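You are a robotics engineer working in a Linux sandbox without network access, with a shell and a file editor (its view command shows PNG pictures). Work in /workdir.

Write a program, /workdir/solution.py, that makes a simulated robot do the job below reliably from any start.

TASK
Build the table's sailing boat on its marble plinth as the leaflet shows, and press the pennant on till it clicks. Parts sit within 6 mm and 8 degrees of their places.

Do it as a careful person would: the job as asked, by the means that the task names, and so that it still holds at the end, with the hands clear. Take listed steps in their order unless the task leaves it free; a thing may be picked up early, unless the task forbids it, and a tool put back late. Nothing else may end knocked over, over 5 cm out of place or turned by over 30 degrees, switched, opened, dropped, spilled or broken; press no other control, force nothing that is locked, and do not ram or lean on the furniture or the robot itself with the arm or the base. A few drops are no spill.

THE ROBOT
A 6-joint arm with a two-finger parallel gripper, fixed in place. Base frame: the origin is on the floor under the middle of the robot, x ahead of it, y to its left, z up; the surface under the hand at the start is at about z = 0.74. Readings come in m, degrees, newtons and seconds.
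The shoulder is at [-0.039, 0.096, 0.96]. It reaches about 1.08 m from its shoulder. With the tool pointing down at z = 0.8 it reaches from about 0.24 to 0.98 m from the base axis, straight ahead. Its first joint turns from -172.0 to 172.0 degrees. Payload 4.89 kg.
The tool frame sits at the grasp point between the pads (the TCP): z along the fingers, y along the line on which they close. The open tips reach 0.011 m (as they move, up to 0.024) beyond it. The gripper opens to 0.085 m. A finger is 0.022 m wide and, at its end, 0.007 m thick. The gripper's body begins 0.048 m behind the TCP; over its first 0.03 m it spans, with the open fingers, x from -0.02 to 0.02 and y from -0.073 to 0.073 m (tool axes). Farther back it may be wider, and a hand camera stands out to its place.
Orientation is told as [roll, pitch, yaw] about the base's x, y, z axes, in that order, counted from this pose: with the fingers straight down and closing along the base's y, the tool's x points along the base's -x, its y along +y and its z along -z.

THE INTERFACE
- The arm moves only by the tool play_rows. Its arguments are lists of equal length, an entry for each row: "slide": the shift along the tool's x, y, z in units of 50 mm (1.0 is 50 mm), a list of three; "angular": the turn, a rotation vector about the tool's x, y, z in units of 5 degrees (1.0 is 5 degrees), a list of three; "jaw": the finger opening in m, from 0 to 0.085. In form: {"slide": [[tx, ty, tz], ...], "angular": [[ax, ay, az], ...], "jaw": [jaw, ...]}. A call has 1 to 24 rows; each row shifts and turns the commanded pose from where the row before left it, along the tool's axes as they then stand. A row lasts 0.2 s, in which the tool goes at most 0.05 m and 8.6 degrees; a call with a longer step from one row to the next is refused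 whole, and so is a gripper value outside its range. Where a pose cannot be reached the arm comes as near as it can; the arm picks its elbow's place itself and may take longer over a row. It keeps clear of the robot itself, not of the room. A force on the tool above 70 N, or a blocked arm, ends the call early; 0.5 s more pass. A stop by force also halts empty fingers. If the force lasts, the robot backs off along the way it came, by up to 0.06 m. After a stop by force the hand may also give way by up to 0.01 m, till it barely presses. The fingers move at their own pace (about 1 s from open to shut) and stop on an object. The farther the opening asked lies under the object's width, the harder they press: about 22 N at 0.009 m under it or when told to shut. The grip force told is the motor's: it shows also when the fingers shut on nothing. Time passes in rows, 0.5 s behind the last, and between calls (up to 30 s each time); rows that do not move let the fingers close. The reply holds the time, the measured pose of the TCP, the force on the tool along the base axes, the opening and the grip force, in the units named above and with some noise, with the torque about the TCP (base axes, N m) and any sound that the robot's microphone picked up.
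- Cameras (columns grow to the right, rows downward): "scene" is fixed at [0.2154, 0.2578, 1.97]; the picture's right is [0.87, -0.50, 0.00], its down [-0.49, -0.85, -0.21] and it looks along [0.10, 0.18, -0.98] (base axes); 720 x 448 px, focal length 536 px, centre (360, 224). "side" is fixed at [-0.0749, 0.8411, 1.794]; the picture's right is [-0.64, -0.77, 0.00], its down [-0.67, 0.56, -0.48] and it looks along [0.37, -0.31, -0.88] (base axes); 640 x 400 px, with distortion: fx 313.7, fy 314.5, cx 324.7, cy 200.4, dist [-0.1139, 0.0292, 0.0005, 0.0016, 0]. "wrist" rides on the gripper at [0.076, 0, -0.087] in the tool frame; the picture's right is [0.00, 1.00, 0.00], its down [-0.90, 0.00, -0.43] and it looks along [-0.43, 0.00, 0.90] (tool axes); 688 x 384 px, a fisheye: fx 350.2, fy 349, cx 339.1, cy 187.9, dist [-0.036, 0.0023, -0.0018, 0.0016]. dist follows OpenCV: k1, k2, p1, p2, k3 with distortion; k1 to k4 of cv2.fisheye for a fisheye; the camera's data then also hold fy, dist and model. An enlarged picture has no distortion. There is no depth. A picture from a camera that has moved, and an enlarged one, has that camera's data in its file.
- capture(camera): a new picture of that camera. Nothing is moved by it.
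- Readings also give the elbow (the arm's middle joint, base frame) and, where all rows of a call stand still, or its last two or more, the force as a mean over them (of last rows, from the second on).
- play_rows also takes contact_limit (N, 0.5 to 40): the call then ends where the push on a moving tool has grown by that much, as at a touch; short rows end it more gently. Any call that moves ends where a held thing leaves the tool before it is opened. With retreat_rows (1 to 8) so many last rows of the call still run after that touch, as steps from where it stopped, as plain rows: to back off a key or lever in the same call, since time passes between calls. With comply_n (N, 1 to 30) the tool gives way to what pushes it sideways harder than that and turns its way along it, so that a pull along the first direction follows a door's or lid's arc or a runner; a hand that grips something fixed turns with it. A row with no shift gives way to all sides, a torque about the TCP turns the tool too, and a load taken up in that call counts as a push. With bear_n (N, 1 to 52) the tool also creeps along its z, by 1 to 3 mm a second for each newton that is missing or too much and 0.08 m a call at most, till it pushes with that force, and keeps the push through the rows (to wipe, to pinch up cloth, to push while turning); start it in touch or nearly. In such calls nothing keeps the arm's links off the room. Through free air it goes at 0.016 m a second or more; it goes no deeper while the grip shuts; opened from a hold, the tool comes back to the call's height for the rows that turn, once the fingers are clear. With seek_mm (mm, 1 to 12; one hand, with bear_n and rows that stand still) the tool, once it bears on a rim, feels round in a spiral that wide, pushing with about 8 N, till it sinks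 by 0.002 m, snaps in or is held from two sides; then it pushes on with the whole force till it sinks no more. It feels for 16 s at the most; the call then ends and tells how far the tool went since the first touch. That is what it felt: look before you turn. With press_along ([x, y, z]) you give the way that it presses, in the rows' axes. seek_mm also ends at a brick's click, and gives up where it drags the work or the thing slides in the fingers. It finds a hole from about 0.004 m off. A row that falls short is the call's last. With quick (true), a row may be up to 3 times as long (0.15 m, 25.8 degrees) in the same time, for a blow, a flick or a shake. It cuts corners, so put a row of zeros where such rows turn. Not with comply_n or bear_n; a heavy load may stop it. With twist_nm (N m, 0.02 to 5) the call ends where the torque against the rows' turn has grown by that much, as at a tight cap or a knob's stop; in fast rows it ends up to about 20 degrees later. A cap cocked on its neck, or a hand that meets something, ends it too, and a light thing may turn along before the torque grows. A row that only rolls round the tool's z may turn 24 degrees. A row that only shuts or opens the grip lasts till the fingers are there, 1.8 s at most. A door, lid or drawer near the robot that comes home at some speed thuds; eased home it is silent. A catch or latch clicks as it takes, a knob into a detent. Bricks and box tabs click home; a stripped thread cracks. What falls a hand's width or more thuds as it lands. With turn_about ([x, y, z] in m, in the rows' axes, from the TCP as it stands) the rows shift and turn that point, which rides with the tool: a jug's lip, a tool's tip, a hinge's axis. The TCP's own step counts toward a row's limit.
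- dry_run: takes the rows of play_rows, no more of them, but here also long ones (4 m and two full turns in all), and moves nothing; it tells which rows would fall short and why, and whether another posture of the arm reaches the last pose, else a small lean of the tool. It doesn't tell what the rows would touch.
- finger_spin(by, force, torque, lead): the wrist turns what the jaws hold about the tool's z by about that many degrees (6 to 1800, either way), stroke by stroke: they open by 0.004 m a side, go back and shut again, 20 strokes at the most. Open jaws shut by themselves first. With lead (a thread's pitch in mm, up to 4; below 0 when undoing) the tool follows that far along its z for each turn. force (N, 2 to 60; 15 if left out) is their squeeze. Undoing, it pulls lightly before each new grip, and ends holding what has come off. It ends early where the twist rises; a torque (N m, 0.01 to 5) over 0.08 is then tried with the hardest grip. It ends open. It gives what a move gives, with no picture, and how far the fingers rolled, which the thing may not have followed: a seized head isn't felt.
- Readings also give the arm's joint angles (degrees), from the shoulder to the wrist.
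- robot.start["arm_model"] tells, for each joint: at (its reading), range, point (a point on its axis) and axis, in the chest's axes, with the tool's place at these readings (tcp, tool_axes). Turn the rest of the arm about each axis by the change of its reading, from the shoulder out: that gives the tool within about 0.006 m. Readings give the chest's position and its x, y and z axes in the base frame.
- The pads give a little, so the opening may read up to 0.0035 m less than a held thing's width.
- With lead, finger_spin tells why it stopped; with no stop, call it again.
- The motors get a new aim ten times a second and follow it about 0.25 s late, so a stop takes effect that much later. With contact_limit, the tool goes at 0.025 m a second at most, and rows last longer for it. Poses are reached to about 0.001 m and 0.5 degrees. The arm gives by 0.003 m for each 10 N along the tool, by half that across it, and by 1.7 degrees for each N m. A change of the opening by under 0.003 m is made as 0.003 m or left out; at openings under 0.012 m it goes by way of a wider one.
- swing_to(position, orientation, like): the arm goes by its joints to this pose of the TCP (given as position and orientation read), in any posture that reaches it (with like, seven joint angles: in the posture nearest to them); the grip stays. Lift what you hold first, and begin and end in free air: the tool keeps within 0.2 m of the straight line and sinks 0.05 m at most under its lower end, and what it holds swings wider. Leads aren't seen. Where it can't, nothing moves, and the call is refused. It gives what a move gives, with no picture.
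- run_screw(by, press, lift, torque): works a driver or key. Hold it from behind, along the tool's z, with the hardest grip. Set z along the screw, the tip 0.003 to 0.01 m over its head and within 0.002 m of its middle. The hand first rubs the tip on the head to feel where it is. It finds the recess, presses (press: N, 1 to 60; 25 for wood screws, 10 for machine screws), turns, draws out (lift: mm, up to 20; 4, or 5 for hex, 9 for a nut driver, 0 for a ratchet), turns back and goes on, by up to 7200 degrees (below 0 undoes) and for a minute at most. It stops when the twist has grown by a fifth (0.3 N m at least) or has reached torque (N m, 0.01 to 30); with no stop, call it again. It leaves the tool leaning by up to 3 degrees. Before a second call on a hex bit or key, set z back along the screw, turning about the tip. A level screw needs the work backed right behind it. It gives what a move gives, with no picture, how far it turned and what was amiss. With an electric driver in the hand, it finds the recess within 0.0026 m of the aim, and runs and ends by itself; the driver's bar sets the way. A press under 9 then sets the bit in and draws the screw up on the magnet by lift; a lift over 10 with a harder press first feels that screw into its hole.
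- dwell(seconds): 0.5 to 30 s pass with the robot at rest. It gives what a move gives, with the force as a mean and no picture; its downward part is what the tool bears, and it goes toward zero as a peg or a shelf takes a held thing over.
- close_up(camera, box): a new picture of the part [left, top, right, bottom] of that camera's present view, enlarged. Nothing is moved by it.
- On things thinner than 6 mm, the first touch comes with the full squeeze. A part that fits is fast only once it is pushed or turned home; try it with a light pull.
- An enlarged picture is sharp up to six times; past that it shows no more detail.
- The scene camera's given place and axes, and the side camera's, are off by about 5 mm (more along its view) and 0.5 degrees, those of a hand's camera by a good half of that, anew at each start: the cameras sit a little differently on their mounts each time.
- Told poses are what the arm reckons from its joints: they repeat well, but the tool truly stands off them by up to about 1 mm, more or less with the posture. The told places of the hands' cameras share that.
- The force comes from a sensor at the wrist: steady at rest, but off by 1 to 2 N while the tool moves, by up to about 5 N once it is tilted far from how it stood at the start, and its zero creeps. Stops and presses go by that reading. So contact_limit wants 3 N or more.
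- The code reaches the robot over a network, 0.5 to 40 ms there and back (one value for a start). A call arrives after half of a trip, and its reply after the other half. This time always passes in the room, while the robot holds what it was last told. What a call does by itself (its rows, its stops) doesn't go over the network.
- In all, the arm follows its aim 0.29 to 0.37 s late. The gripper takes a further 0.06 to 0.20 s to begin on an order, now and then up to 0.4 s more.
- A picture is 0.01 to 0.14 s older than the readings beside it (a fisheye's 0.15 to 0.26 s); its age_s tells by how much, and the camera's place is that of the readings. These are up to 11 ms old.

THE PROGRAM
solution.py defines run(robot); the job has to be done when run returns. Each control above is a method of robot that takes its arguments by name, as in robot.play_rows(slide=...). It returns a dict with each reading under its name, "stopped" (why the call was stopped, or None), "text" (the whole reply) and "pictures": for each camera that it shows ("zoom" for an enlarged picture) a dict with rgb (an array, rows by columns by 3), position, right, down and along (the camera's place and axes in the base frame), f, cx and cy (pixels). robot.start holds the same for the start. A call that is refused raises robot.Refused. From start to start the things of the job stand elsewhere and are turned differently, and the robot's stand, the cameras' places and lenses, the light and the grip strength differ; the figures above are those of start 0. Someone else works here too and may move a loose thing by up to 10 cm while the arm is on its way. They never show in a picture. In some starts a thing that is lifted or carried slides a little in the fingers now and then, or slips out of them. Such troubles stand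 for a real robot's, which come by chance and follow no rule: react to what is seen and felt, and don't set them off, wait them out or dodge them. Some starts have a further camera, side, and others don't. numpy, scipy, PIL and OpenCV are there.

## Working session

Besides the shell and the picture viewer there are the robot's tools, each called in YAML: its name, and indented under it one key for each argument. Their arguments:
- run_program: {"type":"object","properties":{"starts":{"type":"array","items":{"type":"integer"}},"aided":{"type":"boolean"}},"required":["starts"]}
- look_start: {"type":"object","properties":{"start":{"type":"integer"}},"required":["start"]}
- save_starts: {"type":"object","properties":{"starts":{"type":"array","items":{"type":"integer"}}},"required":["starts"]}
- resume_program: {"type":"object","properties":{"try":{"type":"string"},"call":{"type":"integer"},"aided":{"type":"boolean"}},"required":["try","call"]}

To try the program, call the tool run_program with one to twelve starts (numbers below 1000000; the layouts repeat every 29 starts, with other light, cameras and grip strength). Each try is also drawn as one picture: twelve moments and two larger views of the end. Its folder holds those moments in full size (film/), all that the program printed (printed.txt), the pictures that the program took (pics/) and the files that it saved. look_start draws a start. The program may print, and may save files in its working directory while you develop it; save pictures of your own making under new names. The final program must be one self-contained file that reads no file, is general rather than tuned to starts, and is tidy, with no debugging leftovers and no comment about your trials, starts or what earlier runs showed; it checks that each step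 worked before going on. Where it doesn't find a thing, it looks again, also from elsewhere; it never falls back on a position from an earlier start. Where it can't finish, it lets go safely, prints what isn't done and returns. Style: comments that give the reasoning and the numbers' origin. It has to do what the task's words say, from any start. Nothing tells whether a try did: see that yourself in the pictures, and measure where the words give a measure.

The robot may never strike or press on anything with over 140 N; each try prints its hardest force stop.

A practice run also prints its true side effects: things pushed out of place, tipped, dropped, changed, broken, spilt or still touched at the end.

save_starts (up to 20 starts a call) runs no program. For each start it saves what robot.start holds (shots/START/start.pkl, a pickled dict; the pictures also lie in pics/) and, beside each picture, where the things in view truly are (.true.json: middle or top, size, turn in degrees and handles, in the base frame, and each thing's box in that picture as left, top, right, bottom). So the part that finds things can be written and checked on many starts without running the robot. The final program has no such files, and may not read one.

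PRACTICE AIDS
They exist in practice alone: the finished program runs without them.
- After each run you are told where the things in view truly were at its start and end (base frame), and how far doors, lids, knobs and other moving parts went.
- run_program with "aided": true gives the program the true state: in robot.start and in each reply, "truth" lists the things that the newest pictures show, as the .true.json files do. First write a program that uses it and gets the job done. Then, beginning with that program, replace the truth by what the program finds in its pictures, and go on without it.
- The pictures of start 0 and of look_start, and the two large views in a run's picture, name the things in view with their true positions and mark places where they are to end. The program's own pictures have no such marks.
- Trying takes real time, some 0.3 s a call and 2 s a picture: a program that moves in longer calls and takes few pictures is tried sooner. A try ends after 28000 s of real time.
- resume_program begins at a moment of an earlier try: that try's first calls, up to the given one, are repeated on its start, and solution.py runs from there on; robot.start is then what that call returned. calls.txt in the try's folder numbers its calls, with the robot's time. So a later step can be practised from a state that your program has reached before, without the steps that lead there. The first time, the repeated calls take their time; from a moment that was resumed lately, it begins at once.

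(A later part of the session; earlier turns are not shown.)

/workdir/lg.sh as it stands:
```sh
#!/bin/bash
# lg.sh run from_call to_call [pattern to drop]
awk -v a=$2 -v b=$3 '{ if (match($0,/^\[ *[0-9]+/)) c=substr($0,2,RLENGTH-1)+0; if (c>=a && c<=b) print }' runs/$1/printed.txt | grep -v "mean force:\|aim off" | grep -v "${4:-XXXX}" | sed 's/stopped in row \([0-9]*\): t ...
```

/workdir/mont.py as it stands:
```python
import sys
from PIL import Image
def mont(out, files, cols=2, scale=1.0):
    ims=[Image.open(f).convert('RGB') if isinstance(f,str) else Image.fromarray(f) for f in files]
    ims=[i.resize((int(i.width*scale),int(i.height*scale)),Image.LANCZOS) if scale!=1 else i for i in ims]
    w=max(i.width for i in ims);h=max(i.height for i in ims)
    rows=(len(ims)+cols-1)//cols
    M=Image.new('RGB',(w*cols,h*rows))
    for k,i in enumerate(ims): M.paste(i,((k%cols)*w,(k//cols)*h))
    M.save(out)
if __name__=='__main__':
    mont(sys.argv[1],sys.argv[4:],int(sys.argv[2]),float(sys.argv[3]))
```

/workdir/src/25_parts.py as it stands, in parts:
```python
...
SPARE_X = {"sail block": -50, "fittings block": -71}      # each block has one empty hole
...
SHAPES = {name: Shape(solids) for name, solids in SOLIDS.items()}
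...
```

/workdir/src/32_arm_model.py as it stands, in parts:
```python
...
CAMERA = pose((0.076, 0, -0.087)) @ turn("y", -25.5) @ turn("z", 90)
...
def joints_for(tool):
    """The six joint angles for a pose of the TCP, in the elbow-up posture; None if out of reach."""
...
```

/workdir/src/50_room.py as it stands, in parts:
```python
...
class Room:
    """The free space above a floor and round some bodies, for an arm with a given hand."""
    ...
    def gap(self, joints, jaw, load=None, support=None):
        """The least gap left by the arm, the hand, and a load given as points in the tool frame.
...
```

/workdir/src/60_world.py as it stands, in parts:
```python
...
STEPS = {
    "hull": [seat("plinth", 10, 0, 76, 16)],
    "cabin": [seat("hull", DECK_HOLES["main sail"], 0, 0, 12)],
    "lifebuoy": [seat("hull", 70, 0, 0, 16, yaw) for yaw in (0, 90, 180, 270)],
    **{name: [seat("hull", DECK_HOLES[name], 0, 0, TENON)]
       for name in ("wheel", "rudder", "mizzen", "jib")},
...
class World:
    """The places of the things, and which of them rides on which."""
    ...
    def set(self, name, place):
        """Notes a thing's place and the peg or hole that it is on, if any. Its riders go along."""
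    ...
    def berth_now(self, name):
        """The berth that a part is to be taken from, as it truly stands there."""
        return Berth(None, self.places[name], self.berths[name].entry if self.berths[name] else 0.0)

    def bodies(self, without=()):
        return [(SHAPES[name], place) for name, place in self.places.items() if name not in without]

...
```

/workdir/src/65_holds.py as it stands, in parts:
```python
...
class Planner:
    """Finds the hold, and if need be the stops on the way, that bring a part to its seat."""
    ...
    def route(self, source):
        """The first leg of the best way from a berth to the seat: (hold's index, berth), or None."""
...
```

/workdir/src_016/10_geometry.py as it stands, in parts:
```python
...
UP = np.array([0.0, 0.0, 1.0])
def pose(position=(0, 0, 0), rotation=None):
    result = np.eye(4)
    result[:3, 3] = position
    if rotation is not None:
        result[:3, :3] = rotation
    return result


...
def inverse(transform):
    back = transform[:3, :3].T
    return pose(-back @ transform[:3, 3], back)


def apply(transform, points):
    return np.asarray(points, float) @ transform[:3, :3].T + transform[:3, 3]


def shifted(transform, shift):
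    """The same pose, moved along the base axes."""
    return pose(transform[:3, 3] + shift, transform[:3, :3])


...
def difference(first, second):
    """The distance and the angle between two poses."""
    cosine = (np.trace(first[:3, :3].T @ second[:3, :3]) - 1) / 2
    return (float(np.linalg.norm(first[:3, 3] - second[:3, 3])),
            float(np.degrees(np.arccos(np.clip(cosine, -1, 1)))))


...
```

```bash
cd /workdir; cat runs/018_start3/pics/289_zoom.json | head -c 1200; ls runs/018_start3/pics | tail -8; ./lg.sh 018_start3 269 300 | tail -12; cat src/32_arm_model.py src/30_hand.py
```

```text
{"position": [0.1612, 0.4548, 0.9363], "right": [-0.9113, 0.381, 0.1558], "down": [0.4101, 0.8077, 0.4236], "along": [0.0355, 0.4499, -0.8924], "f": 2047.8, "cx": 337.9, "cy": 277.1, "age_s": 0.202}282_zoom.json
282_zoom.png
285_zoom.json
285_zoom.png
289_zoom.json
289_zoom.png
310_zoom.json
310_zoom.png
[276   528]   fit#228 wheel q=0.90 d=0.13 moved [-1.06  0.81  0.26] [ 1.93  1.68 -0.46] err [-0.33  2.4  -0.47]
[276   528]   presence whee 0.55/1.0
[276   528]   fit#229 wheel q=0.45 d=0.63 moved [-0.02  0.97  0.28] [ 4.28 -0.14  0.22] err [ 0.28  3.58 -2.47]
[276   528]   presence whee 0.47/1.0
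[276   528]   fit#230 wheel q=0.31 d=0.66 moved [-0.    0.95  0.73] [ 5.08  0.08 -0.11] err [-1.18  1.74 -2.09]
[276   528]   presence whee 0.47/1.0
[276   528]   fit#231 wheel q=0.28 d=0.70 moved [-0.59  0.06 -0.1 ] [ 0.15  0.9  -0.16] err [-0.58  1.    2.17]
[276   528]   presence whee 0.41/1.0
[276   528]   fit#232 wheel q=0.24 d=0.72 moved [-0.57 -0.49 -0.45] [ 3.44 -3.93  0.06] err [ 0.62  2.9  -0.6 ]
[276   528]  presence whee 0.41/1.0
[276   528]  identify -> True
[277   532] end cpu 106.10610644 pics 65
# The arm's sizes, from the axes and points in robot.start["arm_model"].
SHOULDER = np.array([0.06, 0.0, 0.96])
UPPER_ARM, FOREARM, WRIST_OUT, WRIST_ON, WRIST_TO_TCP = 0.425, 0.392, 0.134, 0.1, 0.2421
# The hand's camera in the tool frame, as the task gives it; the columns are right, down, along.
CAMERA = pose((0.076, 0, -0.087)) @ turn("y", -25.5) @ turn("z", 90)
LINK_RADII = np.array([0.085, 0.07, 0.075, 0.055, 0.06, 0.06, 0.044])     # read off pictures
LINK_BALLS = (3, 10, 3, 12, 5, 4, 7)
# The joints' ranges with a reserve. The elbow and the wrist also keep away from their stretched
# postures, in which a short row would need a long swing. The first two joints are limited by
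# the robot's body behind the shoulder, whose extent was mapped with dry_run.
JOINT_LOW = np.array([-88, -30, 14, -50, 25, -171])
JOINT_HIGH = np.array([118, 105, 155, 255, 146, 171])


def joints_for(tool):
    """The six joint angles for a pose of the TCP, in the elbow-up posture; None if out of reach."""
    along = tool[:3, 2]
    wrist = tool[:3, 3] - WRIST_TO_TCP * along - SHOULDER
    out = np.hypot(wrist[0], wrist[1])
    if out < WRIST_OUT + 0.05:
        return None
    base = np.arctan2(wrist[1], wrist[0]) - np.arcsin(WRIST_OUT / out)
    ahead = np.array([np.cos(base), np.sin(base), 0.0])
    sideways = np.arcsin(np.clip(along[0] * ahead[1] - along[1] * ahead[0], -1, 1))
    pitch = np.arctan2(-along @ ahead, -along[2])
    reach = wrist @ ahead - WRIST_ON * np.cos(pitch)
    rise = wrist[2] + WRIST_ON * np.sin(pitch)
    cosine = (reach ** 2 + rise ** 2 - UPPER_ARM ** 2 - FOREARM ** 2) / (2 * UPPER_ARM * FOREARM)
    if abs(cosine) > 1:
        return None
    elbow = np.arccos(cosine)
    lift = np.arctan2(reach, rise) - np.arctan2(FOREARM * np.sin(elbow), UPPER_ARM + FOREARM * cosine)
    rest = np.sin(pitch) * UP - np.cos(pitch) * ahead
    roll = np.arctan2(-tool[:3, 1] @ rest, tool[:3, 0] @ rest)
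    joints = np.degrees([base, lift, elbow, lift + elbow - pitch, np.pi / 2 + sideways, roll])
    if joints[0] > 108 + 3.6 * joints[1]:     # turned left and leaning back, the arm meets the body
        return None
    return joints if np.all((joints >= JOINT_LOW) & (joints <= JOINT_HIGH)) else None


def posture(joints):
    """The pose of the TCP, and the corners of the arm's middle line from shoulder to hand."""
    base, lift, elbow, bend, swivel, roll = np.radians(joints)
    ahead = np.array([np.cos(base), np.sin(base), 0.0])
    left = np.array([-ahead[1], ahead[0], 0.0])
    pitch = lift + elbow - bend
    onward = np.cos(pitch) * ahead - np.sin(pitch) * UP
    down = -np.cos(pitch) * UP - np.sin(pitch) * ahead
    along = down * np.sin(swivel) + left * np.cos(swivel)
    across = left * np.sin(swivel) - down * np.cos(swivel)
    axes = np.array([np.sin(roll) * across - np.cos(roll) * onward,
                     np.cos(roll) * across + np.sin(roll) * onward, along]).T
    knee = SHOULDER + UPPER_ARM * (np.sin(lift) * ahead + np.cos(lift) * UP)
    cuff = knee + FOREARM * (np.sin(lift + elbow) * ahead + np.cos(lift + elbow) * UP)
    wrist = cuff + WRIST_OUT * left + WRIST_ON * onward
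    out = WRIST_OUT * left
    line = np.array([SHOULDER, SHOULDER + out, knee + out, knee, cuff, cuff + out, wrist,
                     wrist + 0.135 * along])
    return pose(wrist + WRIST_TO_TCP * along, axes), line


def arm_balls(line):
    """The arm as balls along its middle line: their middles and radii, from shoulder to hand."""
    link = np.repeat(np.arange(len(LINK_BALLS)), LINK_BALLS)
    share = np.concatenate([np.linspace(0, 1, count) for count in LINK_BALLS])[:, None]
    return line[link] * (1 - share) + line[link + 1] * share, LINK_RADII[link]


TIP_BOXES = 3         # the first boxes below make up the fingertip, which is known exactly
BOX_DOUBT = np.array([0, 0, 0, 1, 2, 2, 3, 3, 3]) / 1000


@lru_cache(maxsize=None)
def hand_boxes(jaw_mm):
    """Boxes round the hand in the tool frame: their middles and half sizes, for the side y > 0."""
    half, tip = jaw_mm / 2, finger_reach(jaw_mm / 1000) * 1000
    spans = np.array([
        [(-11, 11), (half, half + 7.5), (tip - 38, tip)],           # the pad
        [(-8, 8), (half, half + 11), (tip - 38, tip - 7)],          # its backing, in two steps
        [(-8, 8), (half, half + 16), (tip - 38, tip - 15)],
        [(-14, 14), (half, half + 24), (tip - 52, tip - 28)],       # the knuckles
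        [(-20, 20), (min(half, half / 2 + 6), half + 31), (tip - 72, tip - 38)],
        [(-20, 20), (-64, 64), (-102, -48)],                        # the palm and the links
        [(60, 104), (-17, 17), (-122, -77)],                        # the camera
        [(30, 75), (-8, 8), (-146, -100)],                          # its bracket
        [(-58, -30), (-18, 18), (-137, -83)],                       # the box at the back
    ], float) / 1000
    return spans.mean(2), np.ptp(spans, axis=2) / 2


def finger_reach(jaw):
    """How far the tips stand beyond the TCP. They swing on links, from 0.011 m when open to
    0.024 m when shut, and an arc of radius 0.057 m passes through these two figures."""
    sine = jaw / 2 / 0.057 - 0.096
    return 0.024 - 0.057 * (1 - np.sqrt(1 - sine ** 2))


@lru_cache(maxsize=None)
def hand_shape(jaw_mm):
    """The hand as its camera sees it, a little too large, to mask what it hides."""
    half, tip = jaw_mm / 2, finger_reach(jaw_mm / 1000) * 1000
    solids = [box((-39, 39), (-40, 40), (-140, -62))]
    for side in (-1, 1):
        flip = (1, side, 1)
        solids.append(box((-12.5, 12.5), (half - 0.5, half + 9), (tip - 40, tip + 1.5)) * flip)
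        solids.append(np.vstack([box((-15, 15), (half + 4, half + 14), (tip - 20,)),
                                 box((-16, 16), (half - 2, half + 32), (tip - 58, tip - 40))]) * flip)
        solids.append(np.vstack([box((-21, 21), (half - 2, half + 14), (tip - 46, tip - 34)),
                                 box((-21, 21), (4, 22), (-85, -70))]) * flip)
        solids.append(np.vstack([box((-15, 15), (half + 15, half + 33), (tip - 58, tip - 42)),
                                 box((-15, 15), (30, 70), (-100, -80))]) * flip)
    return Shape([(points, "hand") for points in solids])
```

```bash
cd /workdir/dev; cat > t9.py <<'EOF'
from lib import *
places,cloth,wf,sc,tp,call=pickle.load(open('/workdir/runs/018_start3/state_lifebuoy.pkl','rb'))
w=World(); w.cloth=cloth
for n in ["leaflet","plinth",*SPARE_X,*STEPS]: w.set(n,places[n].copy())
src=w.berth_now('wheel'); P=Planner(w,'wheel')
idx=np.argmin([np.linalg.norm(t[:3,3]*1000-(-8,-6.12,38.27))+10*np.linalg.norm(t[:3,2]-(0,.38,-.92))+ 0*k for k,t in enumerate(P.tools)])
idx,berth=P.route(src)
hold,width=P.tools[idx],P.widths[idx]; print(hold,width)
tool=shifted(src.offset@hold,.02*UP); print(tool)
load=apply(inverse(hold),SHAPES['wheel'].cloud)
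room=Room(w.bodies(['wheel'])); j=joints_for(tool); print(j,room.gap(j,width,load),room.gap(j,width))
for h in np.arange(-.02,.25,.01):
    jj=joints_for(shifted(tool,h*UP)); jb=joints_for(tool@pose((0,0,-h)))
    print(round(h,3),[round(1000*x,1) for x in (room.gap(jj,width,load),room.gap(jj,width),room.gap(jb,width,load),room.gap(jb,width))])
EOF
python t9.py
```

```text
[[-0.     1.    -0.    -0.002]
 [ 0.643  0.     0.766 -0.012]
 [ 0.766  0.    -0.643  0.04 ]
 [ 0.     0.     0.     1.   ]] 0.0158
[[-0.736  0.393 -0.552  0.177]
 [ 0.316  0.92   0.233  0.539]
 [ 0.599 -0.003 -0.801  0.826]
 [ 0.     0.     0.     1.   ]]
[ 48.227  24.978 115.352 126.732  55.451  67.142] 0.006752205952140747 0.009519777588546276
-0.02 [np.float64(0.3), 9.1, -1.6, -1.6]
-0.01 [np.float64(2.1), 9.4, np.float64(0.4), 3.4]
0.0 [np.float64(6.8), 9.5, np.float64(6.8), 9.5]
0.01 [np.float64(7.6), 9.7, np.float64(12.7), 15.7]
0.02 [9.9, 9.9, np.float64(19.9), 20.9]
0.03 [10.0, 10.0, 24.5, 24.5]
0.04 [10.6, 10.6, 28.7, 28.7]
0.05 [11.4, 11.4, 33.4, 33.4]
0.06 [14.1, 14.1, 38.6, 38.6]
0.07 [15.7, 15.7, 40.0, 40.0]
0.08 [18.9, 18.9, 40.0, 40.0]
0.09 [22.7, 22.7, 40.0, 40.0]
0.1 [np.float64(27.5), 28.3, 40.0, 40.0]
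0.11 [29.9, 29.9, 40.0, 40.0]
0.12 [30.2, 30.2, 40.0, 40.0]
0.13 [31.3, 31.3, 40.0, 40.0]
0.14 [33.4, 33.4, 40.0, 40.0]
0.15 [36.7, 36.7, 40.0, 40.0]
0.16 [40.0, 40.0, 40.0, 40.0]
0.17 [40.0, 40.0, 40.0, 40.0]
0.18 [40.0, 40.0, 40.0, 40.0]
0.19 [40.0, 40.0, 40.0, 40.0]
0.2 [40.0, 40.0, 40.0, 40.0]
0.21 [40.0, 40.0, 40.0, 40.0]
0.22 [40.0, 40.0, 40.0, 40.0]
0.23 [40.0, 40.0, 40.0, 40.0]
0.24 [40.0, 40.0, 40.0, 40.0]
```

```bash
cd /workdir/dev; cat > t9.py <<'EOF'
from lib import *
places,cloth,wf,sc,tp,call=pickle.load(open('/workdir/runs/018_start3/state_lifebuoy.pkl','rb'))
w=World(); w.cloth=cloth
for n in ["leaflet","plinth",*SPARE_X,*STEPS]: w.set(n,places[n].copy())
d=json.load(open('/workdir/runs/018_start3/pics/289_zoom.json'))
R=Rotation.from_matrix(np.array([d['right'],d['down'],d['along']]).T).as_matrix()
tool=pose(d['position'],R)@inverse(CAMERA); tool[:3,3]=(.1708,.5349,.8221)
P=Planner(w,'wheel')
sc=np.array([np.linalg.norm(t[:3,3]*1000-(-8,-6.12,38.27))+10*np.linalg.norm(t[:3,2]-(0,.38,-.92)) for k,t in enumerate(P.tools)])
for idx in np.argsort(sc)[:2]:
  hold,width=P.tools[idx],.0316; pl=shifted(tool,-.02*UP)@inverse(hold); print(sc[idx],difference(pl,w.places['wheel']))
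  if difference(pl,w.places['wheel'])[1]<60: break
load=apply(inverse(hold),SHAPES['wheel'].cloud)
room=Room(w.bodies(['wheel'])); j=joints_for(tool); print(j,room.gap(j,width,load),room.gap(j,width))
for h in np.arange(-.02,.17,.01):
    jj=joints_for(shifted(tool,h*UP)); jb=joints_for(tool@pose((0,0,-h)))
    print(round(h,3),np.array([1000*x for x in (room.gap(jj,width,load),room.gap(jj,width),room.gap(jb,width,load),room.gap(jb,width))]))
EOF
python t9.py
```

```text
0.05087312743194735 (0.023202295537193822, 179.5583108011869)
0.05087312743194735 (0.001220449406072346, 0.5669788392425942)
[ 60.015  22.168 115.578 136.49   81.123  -7.403] 0.002902387037873268 0.002902387037873268
-0.02 [-0.11   3.135 -0.404  2.902]
-0.01 [2.565 3.016 1.509 2.902]
0.0 [2.902 2.902 2.902 2.902]
0.01 [2.781 2.781 2.902 2.902]
0.02 [2.67  2.67  2.902 2.902]
0.03 [2.547 2.547 3.002 3.002]
0.04 [2.439 2.439 3.085 3.085]
0.05 [2.456 2.456 3.531 3.531]
0.06 [3.679 3.679 5.079 5.079]
0.07 [5.042 5.042 8.012 8.012]
0.08 [ 5.808  5.808 13.587 13.587]
0.09 [ 6.     6.    17.831 17.831]
0.1 [ 8.643  8.643 20.457 20.457]
0.11 [10.819 10.819 23.658 23.658]
0.12 [17.415 17.415 28.756 28.756]
0.13 [23.468 23.468 35.768 35.768]
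0.14 [28.055 28.055 40.    40.   ]
0.15 [30.305 30.305 40.    40.   ]
0.16 [33.738 33.738 40.    40.   ]
```

```bash
cd /workdir; ./lg.sh 018_start2 385 470 | awk '/fit#/{n++; if (n>3 && !/sail block|hull|cabin/) {if ($0 ~ /q=0\.[5-9]/ && m<2) {m++; print}; next}} !/fit#/{n=0;m=0} {print}' | cut -c1-150 | head -90
```

```text
[389   639]    feel [ 0.16  0.2  -0.25] [269.9 731.8 939.8] 0.0231
[392   643]   feel [-0.19  0.56 -0.5 ] [269.8 731.7 947.6] 0.0109
[394   646]   feel [ 0.08  0.45 -0.83] [269.7 731.3 982.3] 0.0109
[394   646]  take_aim 0.35
[397   650]   fit#164 main sail q=0.19 d=0.79 moved [ 0.18  0.25 -0.05] [-0.03 -0.03 -1.02] err [-4.43 -0.33  1.  ]
[397   650]  take_aim -> False
[397   650]  study
[401   656]   fit#165 main sail q=0.51 d=0.48 moved [ 3.42  0.08 -1.23] [-0.09 -0.75 -1.96] err [-3.06  0.48  1.28]
[401   656]   fit#166 main sail q=0.50 d=0.49 moved [3.85 0.05 6.26] [-0.1  -0.74 -1.97] err [-3.51  0.03  1.04]
[401   656]   fit#167 main sail q=0.50 d=0.49 moved [-4.05  0.06  1.18] [-0.08 -0.74 -1.96] err [-3.59 -0.07  1.02]
[401   656]   fit#169 main sail q=0.51 d=0.48 moved [-18.76   0.08  -0.14] [-0.23  7.24 -1.93] err [-3.06  0.48  1.3 ]
[401   656]   fit#172 main sail q=0.51 d=0.48 moved [-10.97   0.1    2.44] [-0.24  7.24 -1.92] err [-2.5   1.13  1.6 ]
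[401   656]  study -> True
[401   656]  take_aim 0.44999999999999996
[404   668]   fit#201 main sail q=0.33 d=0.65 moved [-0.17 -0.11 -0.04] [-0.19 -0.04 -0.37] err [-2.62 -1.21 -1.53]
[404   668]  take_aim -> False
[404   668]  study
[408   676]   fit#202 main sail q=0.51 d=0.48 moved [ 0.37  0.61 -0.36] [ 0.1  -0.02 -0.15] err [-2.85  0.33  1.12]
[408   676]   fit#203 main sail q=0.33 d=0.75 moved [ 0.67  0.63 -0.27] [ 0.12 -0.1  -0.17] err [-9.74  0.14 -2.89]
[408   676]   fit#204 main sail q=0.50 d=0.49 moved [-7.02  0.31  2.07] [ 0.09 -0.   -0.13] err [-3.43 -0.26  0.83]
[408   676]   fit#206 main sail q=0.51 d=0.48 moved [-21.85  -0.15   0.96] [-0.18  7.97 -0.11] err [-2.86  0.34  1.14]
[408   676]   fit#209 main sail q=0.51 d=0.48 moved [-14.04   0.15   3.49] [-0.17  7.97 -0.1 ] err [-2.25  1.01  1.46]
[408   676]  study -> True
[408   676]  take_aim 0.55
[411   688]   fit#238 main sail q=0.33 d=0.66 moved [-0.73 -0.55  0.13] [-0.24  0.22 -0.51] err [-2.51 -0.65 -1.51]
[411   688]  take_aim -> False
[411   688]  study
[415   694]   fit#239 main sail q=0.53 d=0.46 moved [-0.34 -0.3  -0.29] [-0.06  0.06 -0.52] err [-2.64  0.61  1.01]
[415   694]   fit#240 main sail q=0.53 d=0.46 moved [ 0.28 -0.31  7.12] [-0.07  0.06 -0.51] err [-3.16  0.09  0.75]
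[415   694]   fit#241 main sail q=0.53 d=0.46 moved [-7.67 -0.65  2.58] [-0.1   0.1  -0.51] err [-2.84 -0.06  0.94]
[415   694]   fit#242 main sail q=0.53 d=0.46 moved [6.87 0.02 3.41] [-0.05  0.07 -0.5 ] err [-1.93  1.43  1.4 ]
[415   694]   fit#243 main sail q=0.53 d=0.46 moved [-22.6   -1.12   1.11] [-0.39  8.05 -0.44] err [-2.65  0.64  1.07]
[415   694]  study -> True
[415   694]  take_aim 0.65
[418   706]   fit#275 main sail q=0.36 d=0.67 moved [ 0.24 -0.49  0.18] [-0.14 -0.09 -0.17] err [-1.97 -1.63 -2.1 ]
[418   706]  take_aim -> False
[418   706]  study
[422   713]   fit#276 main sail q=0.53 d=0.46 moved [0.13 0.38 0.04] [ 0.03 -0.04 -0.19] err [-3.11  0.46  1.13]
[422   713]   fit#277 main sail q=0.53 d=0.46 moved [0.75 0.36 7.48] [ 0.02 -0.06 -0.14] err [-3.62 -0.04  0.9 ]
[422   713]   fit#278 main sail q=0.53 d=0.46 moved [-7.23  0.    2.43] [ 0.03 -0.02 -0.15] err [-3.73 -0.17  0.84]
[422   713]   fit#279 main sail q=0.53 d=0.46 moved [7.38 0.74 3.69] [ 0.03 -0.04 -0.22] err [-2.43  1.23  1.46]
[422   713]   fit#280 main sail q=0.53 d=0.46 moved [-22.09  -0.63   1.39] [-0.34  7.94 -0.1 ] err [-3.12  0.46  1.2 ]
[422   713]  study -> True
[422   713]  take_aim 0.75
[425   725]   fit#312 main sail q=0.35 d=0.70 moved [-0.09 -0.41  0.14] [-0.14  0.03 -0.07] err [-2.92 -1.24 -1.25]
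[425   725]   fit#313 hull q=0.91 d=0.04 moved [0.24 0.03 0.29] [ 0.   -0.   -0.29] err [-0.84 -0.1  -1.96]
[425   725]  take_aim -> True
[425   725]  lower
[431   735]   . 24 4 [ 445.6  479.  1028. ] F [-0.2, 0.5, 0.6] w 0.0109 TOUCH 6
[432   737]   . 24 7 [ 445.7  479.1 1027.9] F [0.2, 0.4, 0.6] w 0.0109 TOUCH 6
[438   743]   . 24 4 [ 445.6  478.4 1028. ] F [-0.4, 0.4, 0.1] w 0.0109 TOUCH 6
[439   745]   . 24 7 [ 445.6  478.4 1027.9] F [-0.3, 0.4, 0.6] w 0.0109 TOUCH 6
[444   751]   . 24 4 [ 446.1  480.4 1028. ] F [0.1, 0.1, 0.6] w 0.0109 TOUCH 6
[445   752]   . 24 7 [ 446.1  480.5 1028. ] F [0.0, 0.1, 1.2] w 0.0109 TOUCH 6
[451   763]   . 24 4 [ 444.2  480.8 1006.9] F [0.1, 0.6, -0.2] w 0.0109 
[452   764]   . 24 4 [ 444.2  480.9 1006.3] F [-0.3, 0.4, 0.6] w 0.0109 TOUCH 3
[453   766]   . 24 7 [ 444.2  480.7 1005.9] F [-0.1, 0.8, -0.4] w 0.0109 TOUCH 6
[455   770]  lower -> False
[455   770]  study
[459   776]   fit#314 main sail q=0.56 d=0.43 moved [-0.71  0.58  0.17] [ 0.32  0.08 -5.36] err [-2.35  1.45  1.55]
[459   776]   fit#315 main sail q=0.36 d=0.64 moved [0.67 0.56 6.48] [ 0.3  -0.17 -5.31] err [-4.01  0.48  0.67]
[459   776]   fit#316 main sail q=0.54 d=0.45 moved [-7.48  0.26  2.95] [ 0.37  0.11 -5.28] err [-2.64  0.23  1.5 ]
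[459   776]   fit#317 main sail q=0.54 d=0.45 moved [7.06 0.88 3.23] [ 0.26  0.09 -5.29] err [-2.24  1.7   1.68]
[459   776]   fit#318 main sail q=0.55 d=0.44 moved [-22.76  -0.54   1.46] [-0.46  8.03 -5.31] err [-2.49  1.31  1.51]
[459   776]  study -> True
[459   776]  take_aim 0.85
[462   788]   fit#350 main sail q=0.91 d=0.32 moved [ 0.11 -0.58 -0.17] [-0.1  -0.14 -2.86] err [-1.53  0.3  -1.46]
[462   788]   fit#351 hull q=0.94 d=0.00 moved [0.51 0.08 0.19] [ 0.   -0.   -0.05] err [-0.42 -0.41 -1.77]
[462   788]  take_aim -> True
[462   788]  lower
[465   796]   . 24 4 [ 446.3  478.4 1027.8] F [0.1, 0.4, 0.6] w 0.0109 TOUCH 7
[466   798]   . 24 7 [ 446.4  478.5 1027.8] F [0.0, 0.6, 0.7] w 0.0109 TOUCH 5
```

```bash
cd /workdir; python mont.py v/a.jpg 2 0.55 runs/018_start2/f165_mainsail.jpg runs/018_start2/f201_mainsail.jpg runs/018_start2/f314_mainsail.jpg runs/018_start2/f350_mainsail.jpg; grep -a "route ->" runs/018_start2/printed.txt | tail -3;  ./lg.sh 018_start2 375 389
```

```text
[339   557]   route -> hull w 0.008 tcp [ 2.25  0.   34.78] z [-0.17  0.   -0.98] 0.3s
[377   618]   route -> hull w 0.011 tcp [ -0.   0. 170.] z [ 0.  0. -1.] 0.5s
[486   828]   route -> main sail w 0.015 tcp [-0.    0.   27.96] z [ 0.  0. -1.] 0.1s
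[376   618]    fit#159 jib q=0.27 d=0.72 moved [-1.53  0.31  1.15] [ 1.75 -0.67 -1.13] err [-0.05 -0.94 -1.38]
[376   618]    fit#160 jib q=0.37 d=0.79 moved [ 0.93 -0.64  1.02] [ 1.23 -0.72 -4.25] err [ 2.53 -1.84  3.47]
[376   618]    fit#161 jib q=0.47 d=0.65 moved [-1.14  0.08  3.1 ] [-0.47 -1.89 -0.69] err [0.69 1.   9.94]
[376   618]    fit#162 jib q=0.96 d=0.09 moved [-0.65 -0.05  7.61] [-0.69 -1.65 -0.59] err [ 1.27  0.51 -0.43]
[376   618]   measure -> True
[376   618] DONE jib [-0.62 -0.04  2.61] [-0.69 -1.65 -0.59] cpu 63 pics 67
[376   618] build main sail
[376   618]  refresh
[377   618]  presence asse 0.50/1.0, asse 0.79/1.0, asse 0.69/0.7
[377   618]  pick main sail
[377   618]   route
[377   618]   route -> hull w 0.011 tcp [ -0.   0. 170.] z [ 0.  0. -1.] 0.5s
[381   629]   fit#163 main sail q=0.98 d=0.00 moved [-0.25 -0.81  0.29] [-0.36 -0.57  0.06] err [-1.1   0.75 -0.31]
[381   629]   grasp 0.011
[383   632]    . 8 5 [269.8 732.9 950.4] F [-0.2, 0.1, 0.3] w 0.0231 
[384   634]    . 6 5 [270.5 732.5 938.2] F [-0.4, 0.4, -0.1] w 0.0231 
[389   639]    feel [ 0.16  0.2  -0.25] [269.9 731.8 939.8] 0.0231
```

View /workdir/runs/018_start2/f165_mainsail.jpg

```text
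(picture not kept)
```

View /workdir/runs/018_start2/f201_mainsail.jpg

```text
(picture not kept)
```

```bash
cd /workdir; for r in 018_start2 018_start4 018_start5 018_start3; do echo == $r; grep -a -B3 "take_aim -> False" runs/$r/printed.txt | grep -a "fit#" | cut -c1-140; done; ./lg.sh 018_start4 186 215 | awk '/study$/{n=0} /fit#/{n++; if(n>2) next} /take_aim/{n=-5} {print}' | cut -c1-140
```

```text
== 018_start2
[ 93   183]     fit#77 plinth q=0.73 d=0.25 moved [ 0.42  0.1  -0.32] [-0.21  1.13 -0.11] err [-0.83 -0.46 -0.47]
[177   300]   fit#95 lifebuoy q=0.92 d=0.06 moved [-2.09 -0.34 -0.36] [ 0.38 -0.63 -8.4 ] err [-1.99  1.17  0.25]
[184   311]   fit#97 lifebuoy q=0.94 d=0.04 moved [-0.34  0.9   2.39] [ 0.43 -0.76  0.9 ] err [-1.7   0.53 -0.92]
[319   525]   fit#114 mizzen q=0.88 d=0.47 moved [ 3.25 -0.03 -0.39] [-0.24 -1.58  0.49] err [ 0.91 -1.97  2.29]
[357   584]   fit#120 jib q=0.43 d=0.54 moved [0.15 0.44 0.01] [ 0.75 -0.13  1.51] err [-0.37 -2.7   1.67]
[397   650]   fit#164 main sail q=0.19 d=0.79 moved [ 0.18  0.25 -0.05] [-0.03 -0.03 -1.02] err [-4.43 -0.33  1.  ]
[404   668]   fit#201 main sail q=0.33 d=0.65 moved [-0.17 -0.11 -0.04] [-0.19 -0.04 -0.37] err [-2.62 -1.21 -1.53]
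[411   688]   fit#238 main sail q=0.33 d=0.66 moved [-0.73 -0.55  0.13] [-0.24  0.22 -0.51] err [-2.51 -0.65 -1.51]
[418   706]   fit#275 main sail q=0.36 d=0.67 moved [ 0.24 -0.49  0.18] [-0.14 -0.09 -0.17] err [-1.97 -1.63 -2.1 ]
[505   856]   fit#354 pennant q=0.19 d=0.78 moved [-0.05  0.51  0.22] [ 0.09  0.34 -0.04] err [-5.78 -1.88 -0.9 ]
== 018_start4
[188   324]   fit#92 wheel q=0.38 d=0.70 moved [-0.04  0.11 -0.9 ] [-0.23  0.71  0.05] err [0.42 0.71 0.29]
[195   336]   fit#94 wheel q=0.41 d=0.65 moved [-0.18  0.4  -0.18] [ 0.11  0.64 -0.07] err [0.6  0.27 0.53]
[202   347]   fit#96 wheel q=0.38 d=0.69 moved [-0.31  0.26  0.52] [ 0.1   0.55 -0.26] err [0.69 0.83 0.19]
[209   358]   fit#98 wheel q=0.37 d=0.70 moved [-0.45 -0.   -0.21] [ 0.12  0.72 -0.07] err [0.74 0.03 0.21]
[248   416]   fit#104 rudder q=0.97 d=0.02 moved [-0.71 -2.42 -0.2 ] [-4.05  0.11 -0.29] err [ 0.66 -0.92  0.4 ]
== 018_start5
[105   186]   fit#74 cabin q=0.94 d=0.04 moved [ 1.56  0.42 -1.9 ] [-0.01 -0.01 -0.08] err [ 0.12  0.31 -0.31]
[331   541]   fit#102 rudder q=0.36 d=0.56 moved [ 0.27  0.12 -0.07] [-0.29 -0.21  0.76] err [ 0.57 -0.47  4.58]
== 018_start3
[188   324]   fit#92 wheel q=0.38 d=0.70 moved [-0.04  0.11 -0.9 ] [-0.23  0.71  0.05] err [0.42 0.71 0.29]
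[188   324]  take_aim -> False
[188   324]  study
[192   331]   fit#93 wheel q=0.95 d=0.03 moved [ 0.05 -0.42 -0.55] [-0.46  0.22  0.2 ] err [-0.03  0.54  0.4 ]
[192   331]  study -> True
[192   331]  take_aim 0.44999999999999996
[195   336]   fit#94 wheel q=0.41 d=0.65 moved [-0.18  0.4  -0.18] [ 0.11  0.64 -0.07] err [0.6  0.27 0.53]
[195   336]  take_aim -> False
[195   336]  study
[199   342]   fit#95 wheel q=0.95 d=0.04 moved [ 0.2   0.1  -0.18] [-0.1  -0.01  0.05] err [ 0.68  0.7  -0.27]
[199   342]  study -> True
[199   342]  take_aim 0.55
[202   347]   fit#96 wheel q=0.38 d=0.69 moved [-0.31  0.26  0.52] [ 0.1   0.55 -0.26] err [0.69 0.83 0.19]
[202   347]  take_aim -> False
[202   347]  study
[206   354]   fit#97 wheel q=0.95 d=0.03 moved [-0.05  0.33  0.36] [-0.07 -0.01 -0.05] err [-0.02  0.42 -0.24]
[206   354]  study -> True
[206   354]  take_aim 0.65
[209   358]   fit#98 wheel q=0.37 d=0.70 moved [-0.45 -0.   -0.21] [ 0.12  0.72 -0.07] err [0.74 0.03 0.21]
[209   358]  take_aim -> False
[209   358]  study
[213   365]   fit#99 wheel q=0.94 d=0.06 moved [-0.06 -0.53 -0.33] [-0.06 -0.   -0.4 ] err [0.03 0.32 0.35]
[213   365]  study -> True
[213   365]  take_aim 0.75
```

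```bash
cd /workdir; python mont.py v/a.jpg 3 0.85 runs/018_start4/f092_wheel.jpg runs/018_start5/f102_rudder.jpg runs/018_start2/f354_pennant.jpg runs/018_start2/f114_mizzen.jpg runs/018_start2/f120_jib.jpg runs/018_start2/f077_plinth.jpg
```

```text
(no output)
```

View /workdir/v/a.jpg

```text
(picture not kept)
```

```bash
cd /workdir; ./lg.sh 018_start2 84 104 | awk '/study$/{n=0} /fit#/{n++; if(n>4) next} /take_aim/{n=-5} {print}' | cut -c1-140; ./lg.sh 018_start2 505 520 | awk '/study$/{n=0} /fit#/{n++; if(n>4) next} /take_aim/{n=-5} {print}' | cut -c1-140
```

```text
[ 86   166]   fit#75 hull q=0.91 d=0.00 moved [0.13 0.44 0.28] [-0.61  0.03 -0.1 ] err [ 0.34 -0.32 -0.83]
[ 86   166]   fit#76 plinth q=0.30 d=0.90 moved [ 0.45  0.85 -0.11] [0.   0.01 0.3 ] err [-0.67  0.31 -0.26]
[ 86   166]   relocate plinth
[ 86   166]    measure plinth 0.008
[ 93   183]     fit#77 plinth q=0.73 d=0.25 moved [ 0.42  0.1  -0.32] [-0.21  1.13 -0.11] err [-0.83 -0.46 -0.47]
[ 93   183]    measure -> True
[ 93   183]  take_aim -> False
[ 93   183]  study
[ 97   188]   fit#78 hull q=0.92 d=0.31 moved [-2.6  -0.22 -1.76] [ 0.74 -2.43  0.16] err [-1.5  -0.24  0.01]
[ 97   188]  study -> True
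[ 97   188]  take_aim 0.44999999999999996
[100   193]   fit#79 hull q=0.92 d=0.00 moved [ 0.57  0.25 -0.04] [0.31 0.27 0.07] err [ 0.43 -0.99 -1.02]
[100   193]   fit#80 plinth q=0.93 d=0.14 moved [ 0.37  0.24 -0.14] [-0.01  0.02 -0.17] err [-0.39 -0.55 -0.61]
[100   193]  take_aim -> True
[100   193]  lower
[104   199]   . 23 4 [435.6 489.5 827.3] F [0.3, -0.1, -2.0] w 0.0571 TOUCH 9
[505   856]   fit#354 pennant q=0.19 d=0.78 moved [-0.05  0.51  0.22] [ 0.09  0.34 -0.04] err [-5.78 -1.88 -0.9 ]
[505   856]  take_aim -> False
[505   856]  study
[509   862]   fit#355 pennant q=0.90 d=0.14 moved [-0.05  0.53 -0.81] [  0.     1.8  -17.92] err [-0.4   0.96  0.02]
[509   862]  study -> True
[509   862]  take_aim 0.44999999999999996
[512   868]   fit#356 pennant q=0.94 d=0.09 moved [0.08 0.07 0.23] [ 0.12 -0.5  -0.35] err [-1.77  0.43 -0.89]
[512   868]   fit#357 main sail q=0.92 d=0.04 moved [-0.42 -0.16  0.35] [-0.5   0.08 -0.22] err [-1.17  0.68 -0.61]
[512   868]  take_aim -> True
[512   868]  lower
[518   878]   . 20 4 [ 438.1  486.4 1010.1] F [0.1, 0.7, 0.9] w 0.0145 TOUCH 19
[518   878]  lower -> True
[518   878]  release
[520   881]   measure pennant
```

View /workdir/runs/018_start2/f076_plinth.jpg

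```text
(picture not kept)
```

```bash
cd /workdir; ls runs/018_start3/pics | grep scene | head -20; python mont.py v/a.jpg 3 0.6 runs/018_start3/f187_wheel.jpg runs/018_start3/f192_wheel.jpg runs/018_start3/f212_wheel.jpg;  ./lg.sh 018_start3 30 125 | grep -a "identify\|find" | cut -c1-60 | tr '\n' ';' | sed 's/  */ /g'
```

```text
000_scene.json
000_scene.png
003_scene.json
003_scene.png
066_scene.json
066_scene.png
086_scene.json
086_scene.png
106_scene.json
106_scene.png
124_scene.json
124_scene.png
146_scene.json
146_scene.png
189_scene.json
189_scene.png
222_scene.json
222_scene.png
255_scene.json
255_scene.png
[ 31 68] identify -> True;[ 31 68] find lifebuoy;[ 31 68] identify lifebuoy;[ 34 74] identify -> True;[ 34 74] find rudder;[ 34 74] identify rudder;[ 37 81] identify -> True;[ 37 81] find wheel;[ 37 81] identify wheel;[ 40 88] identify -> False;[ 40 88] identify wheel;[ 43 91] identify -> False;[ 43 91] identify wheel;[ 50 108] identify -> False;[ 53 115] identify wheel;[ 60 130] identify -> False;[ 60 130] identify wheel;[ 66 142] identify -> False;[ 69 149] identify wheel;[ 76 167] identify -> False;[ 79 173] identify wheel;[ 85 184] identify -> True;[ 86 184] find wheel;[ 86 184] identify wheel;[ 92 198] identify -> False;[ 92 198] identify wheel;[ 96 208] identify -> False;[ 96 208] identify wheel;[ 99 210] identify -> False;[102 215] identify wheel;[108 226] identify -> False;[108 226] identify wheel;[114 238] identify -> False;[114 238] identify wheel;[118 250] identify -> False;[122 259] identify wheel;
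```

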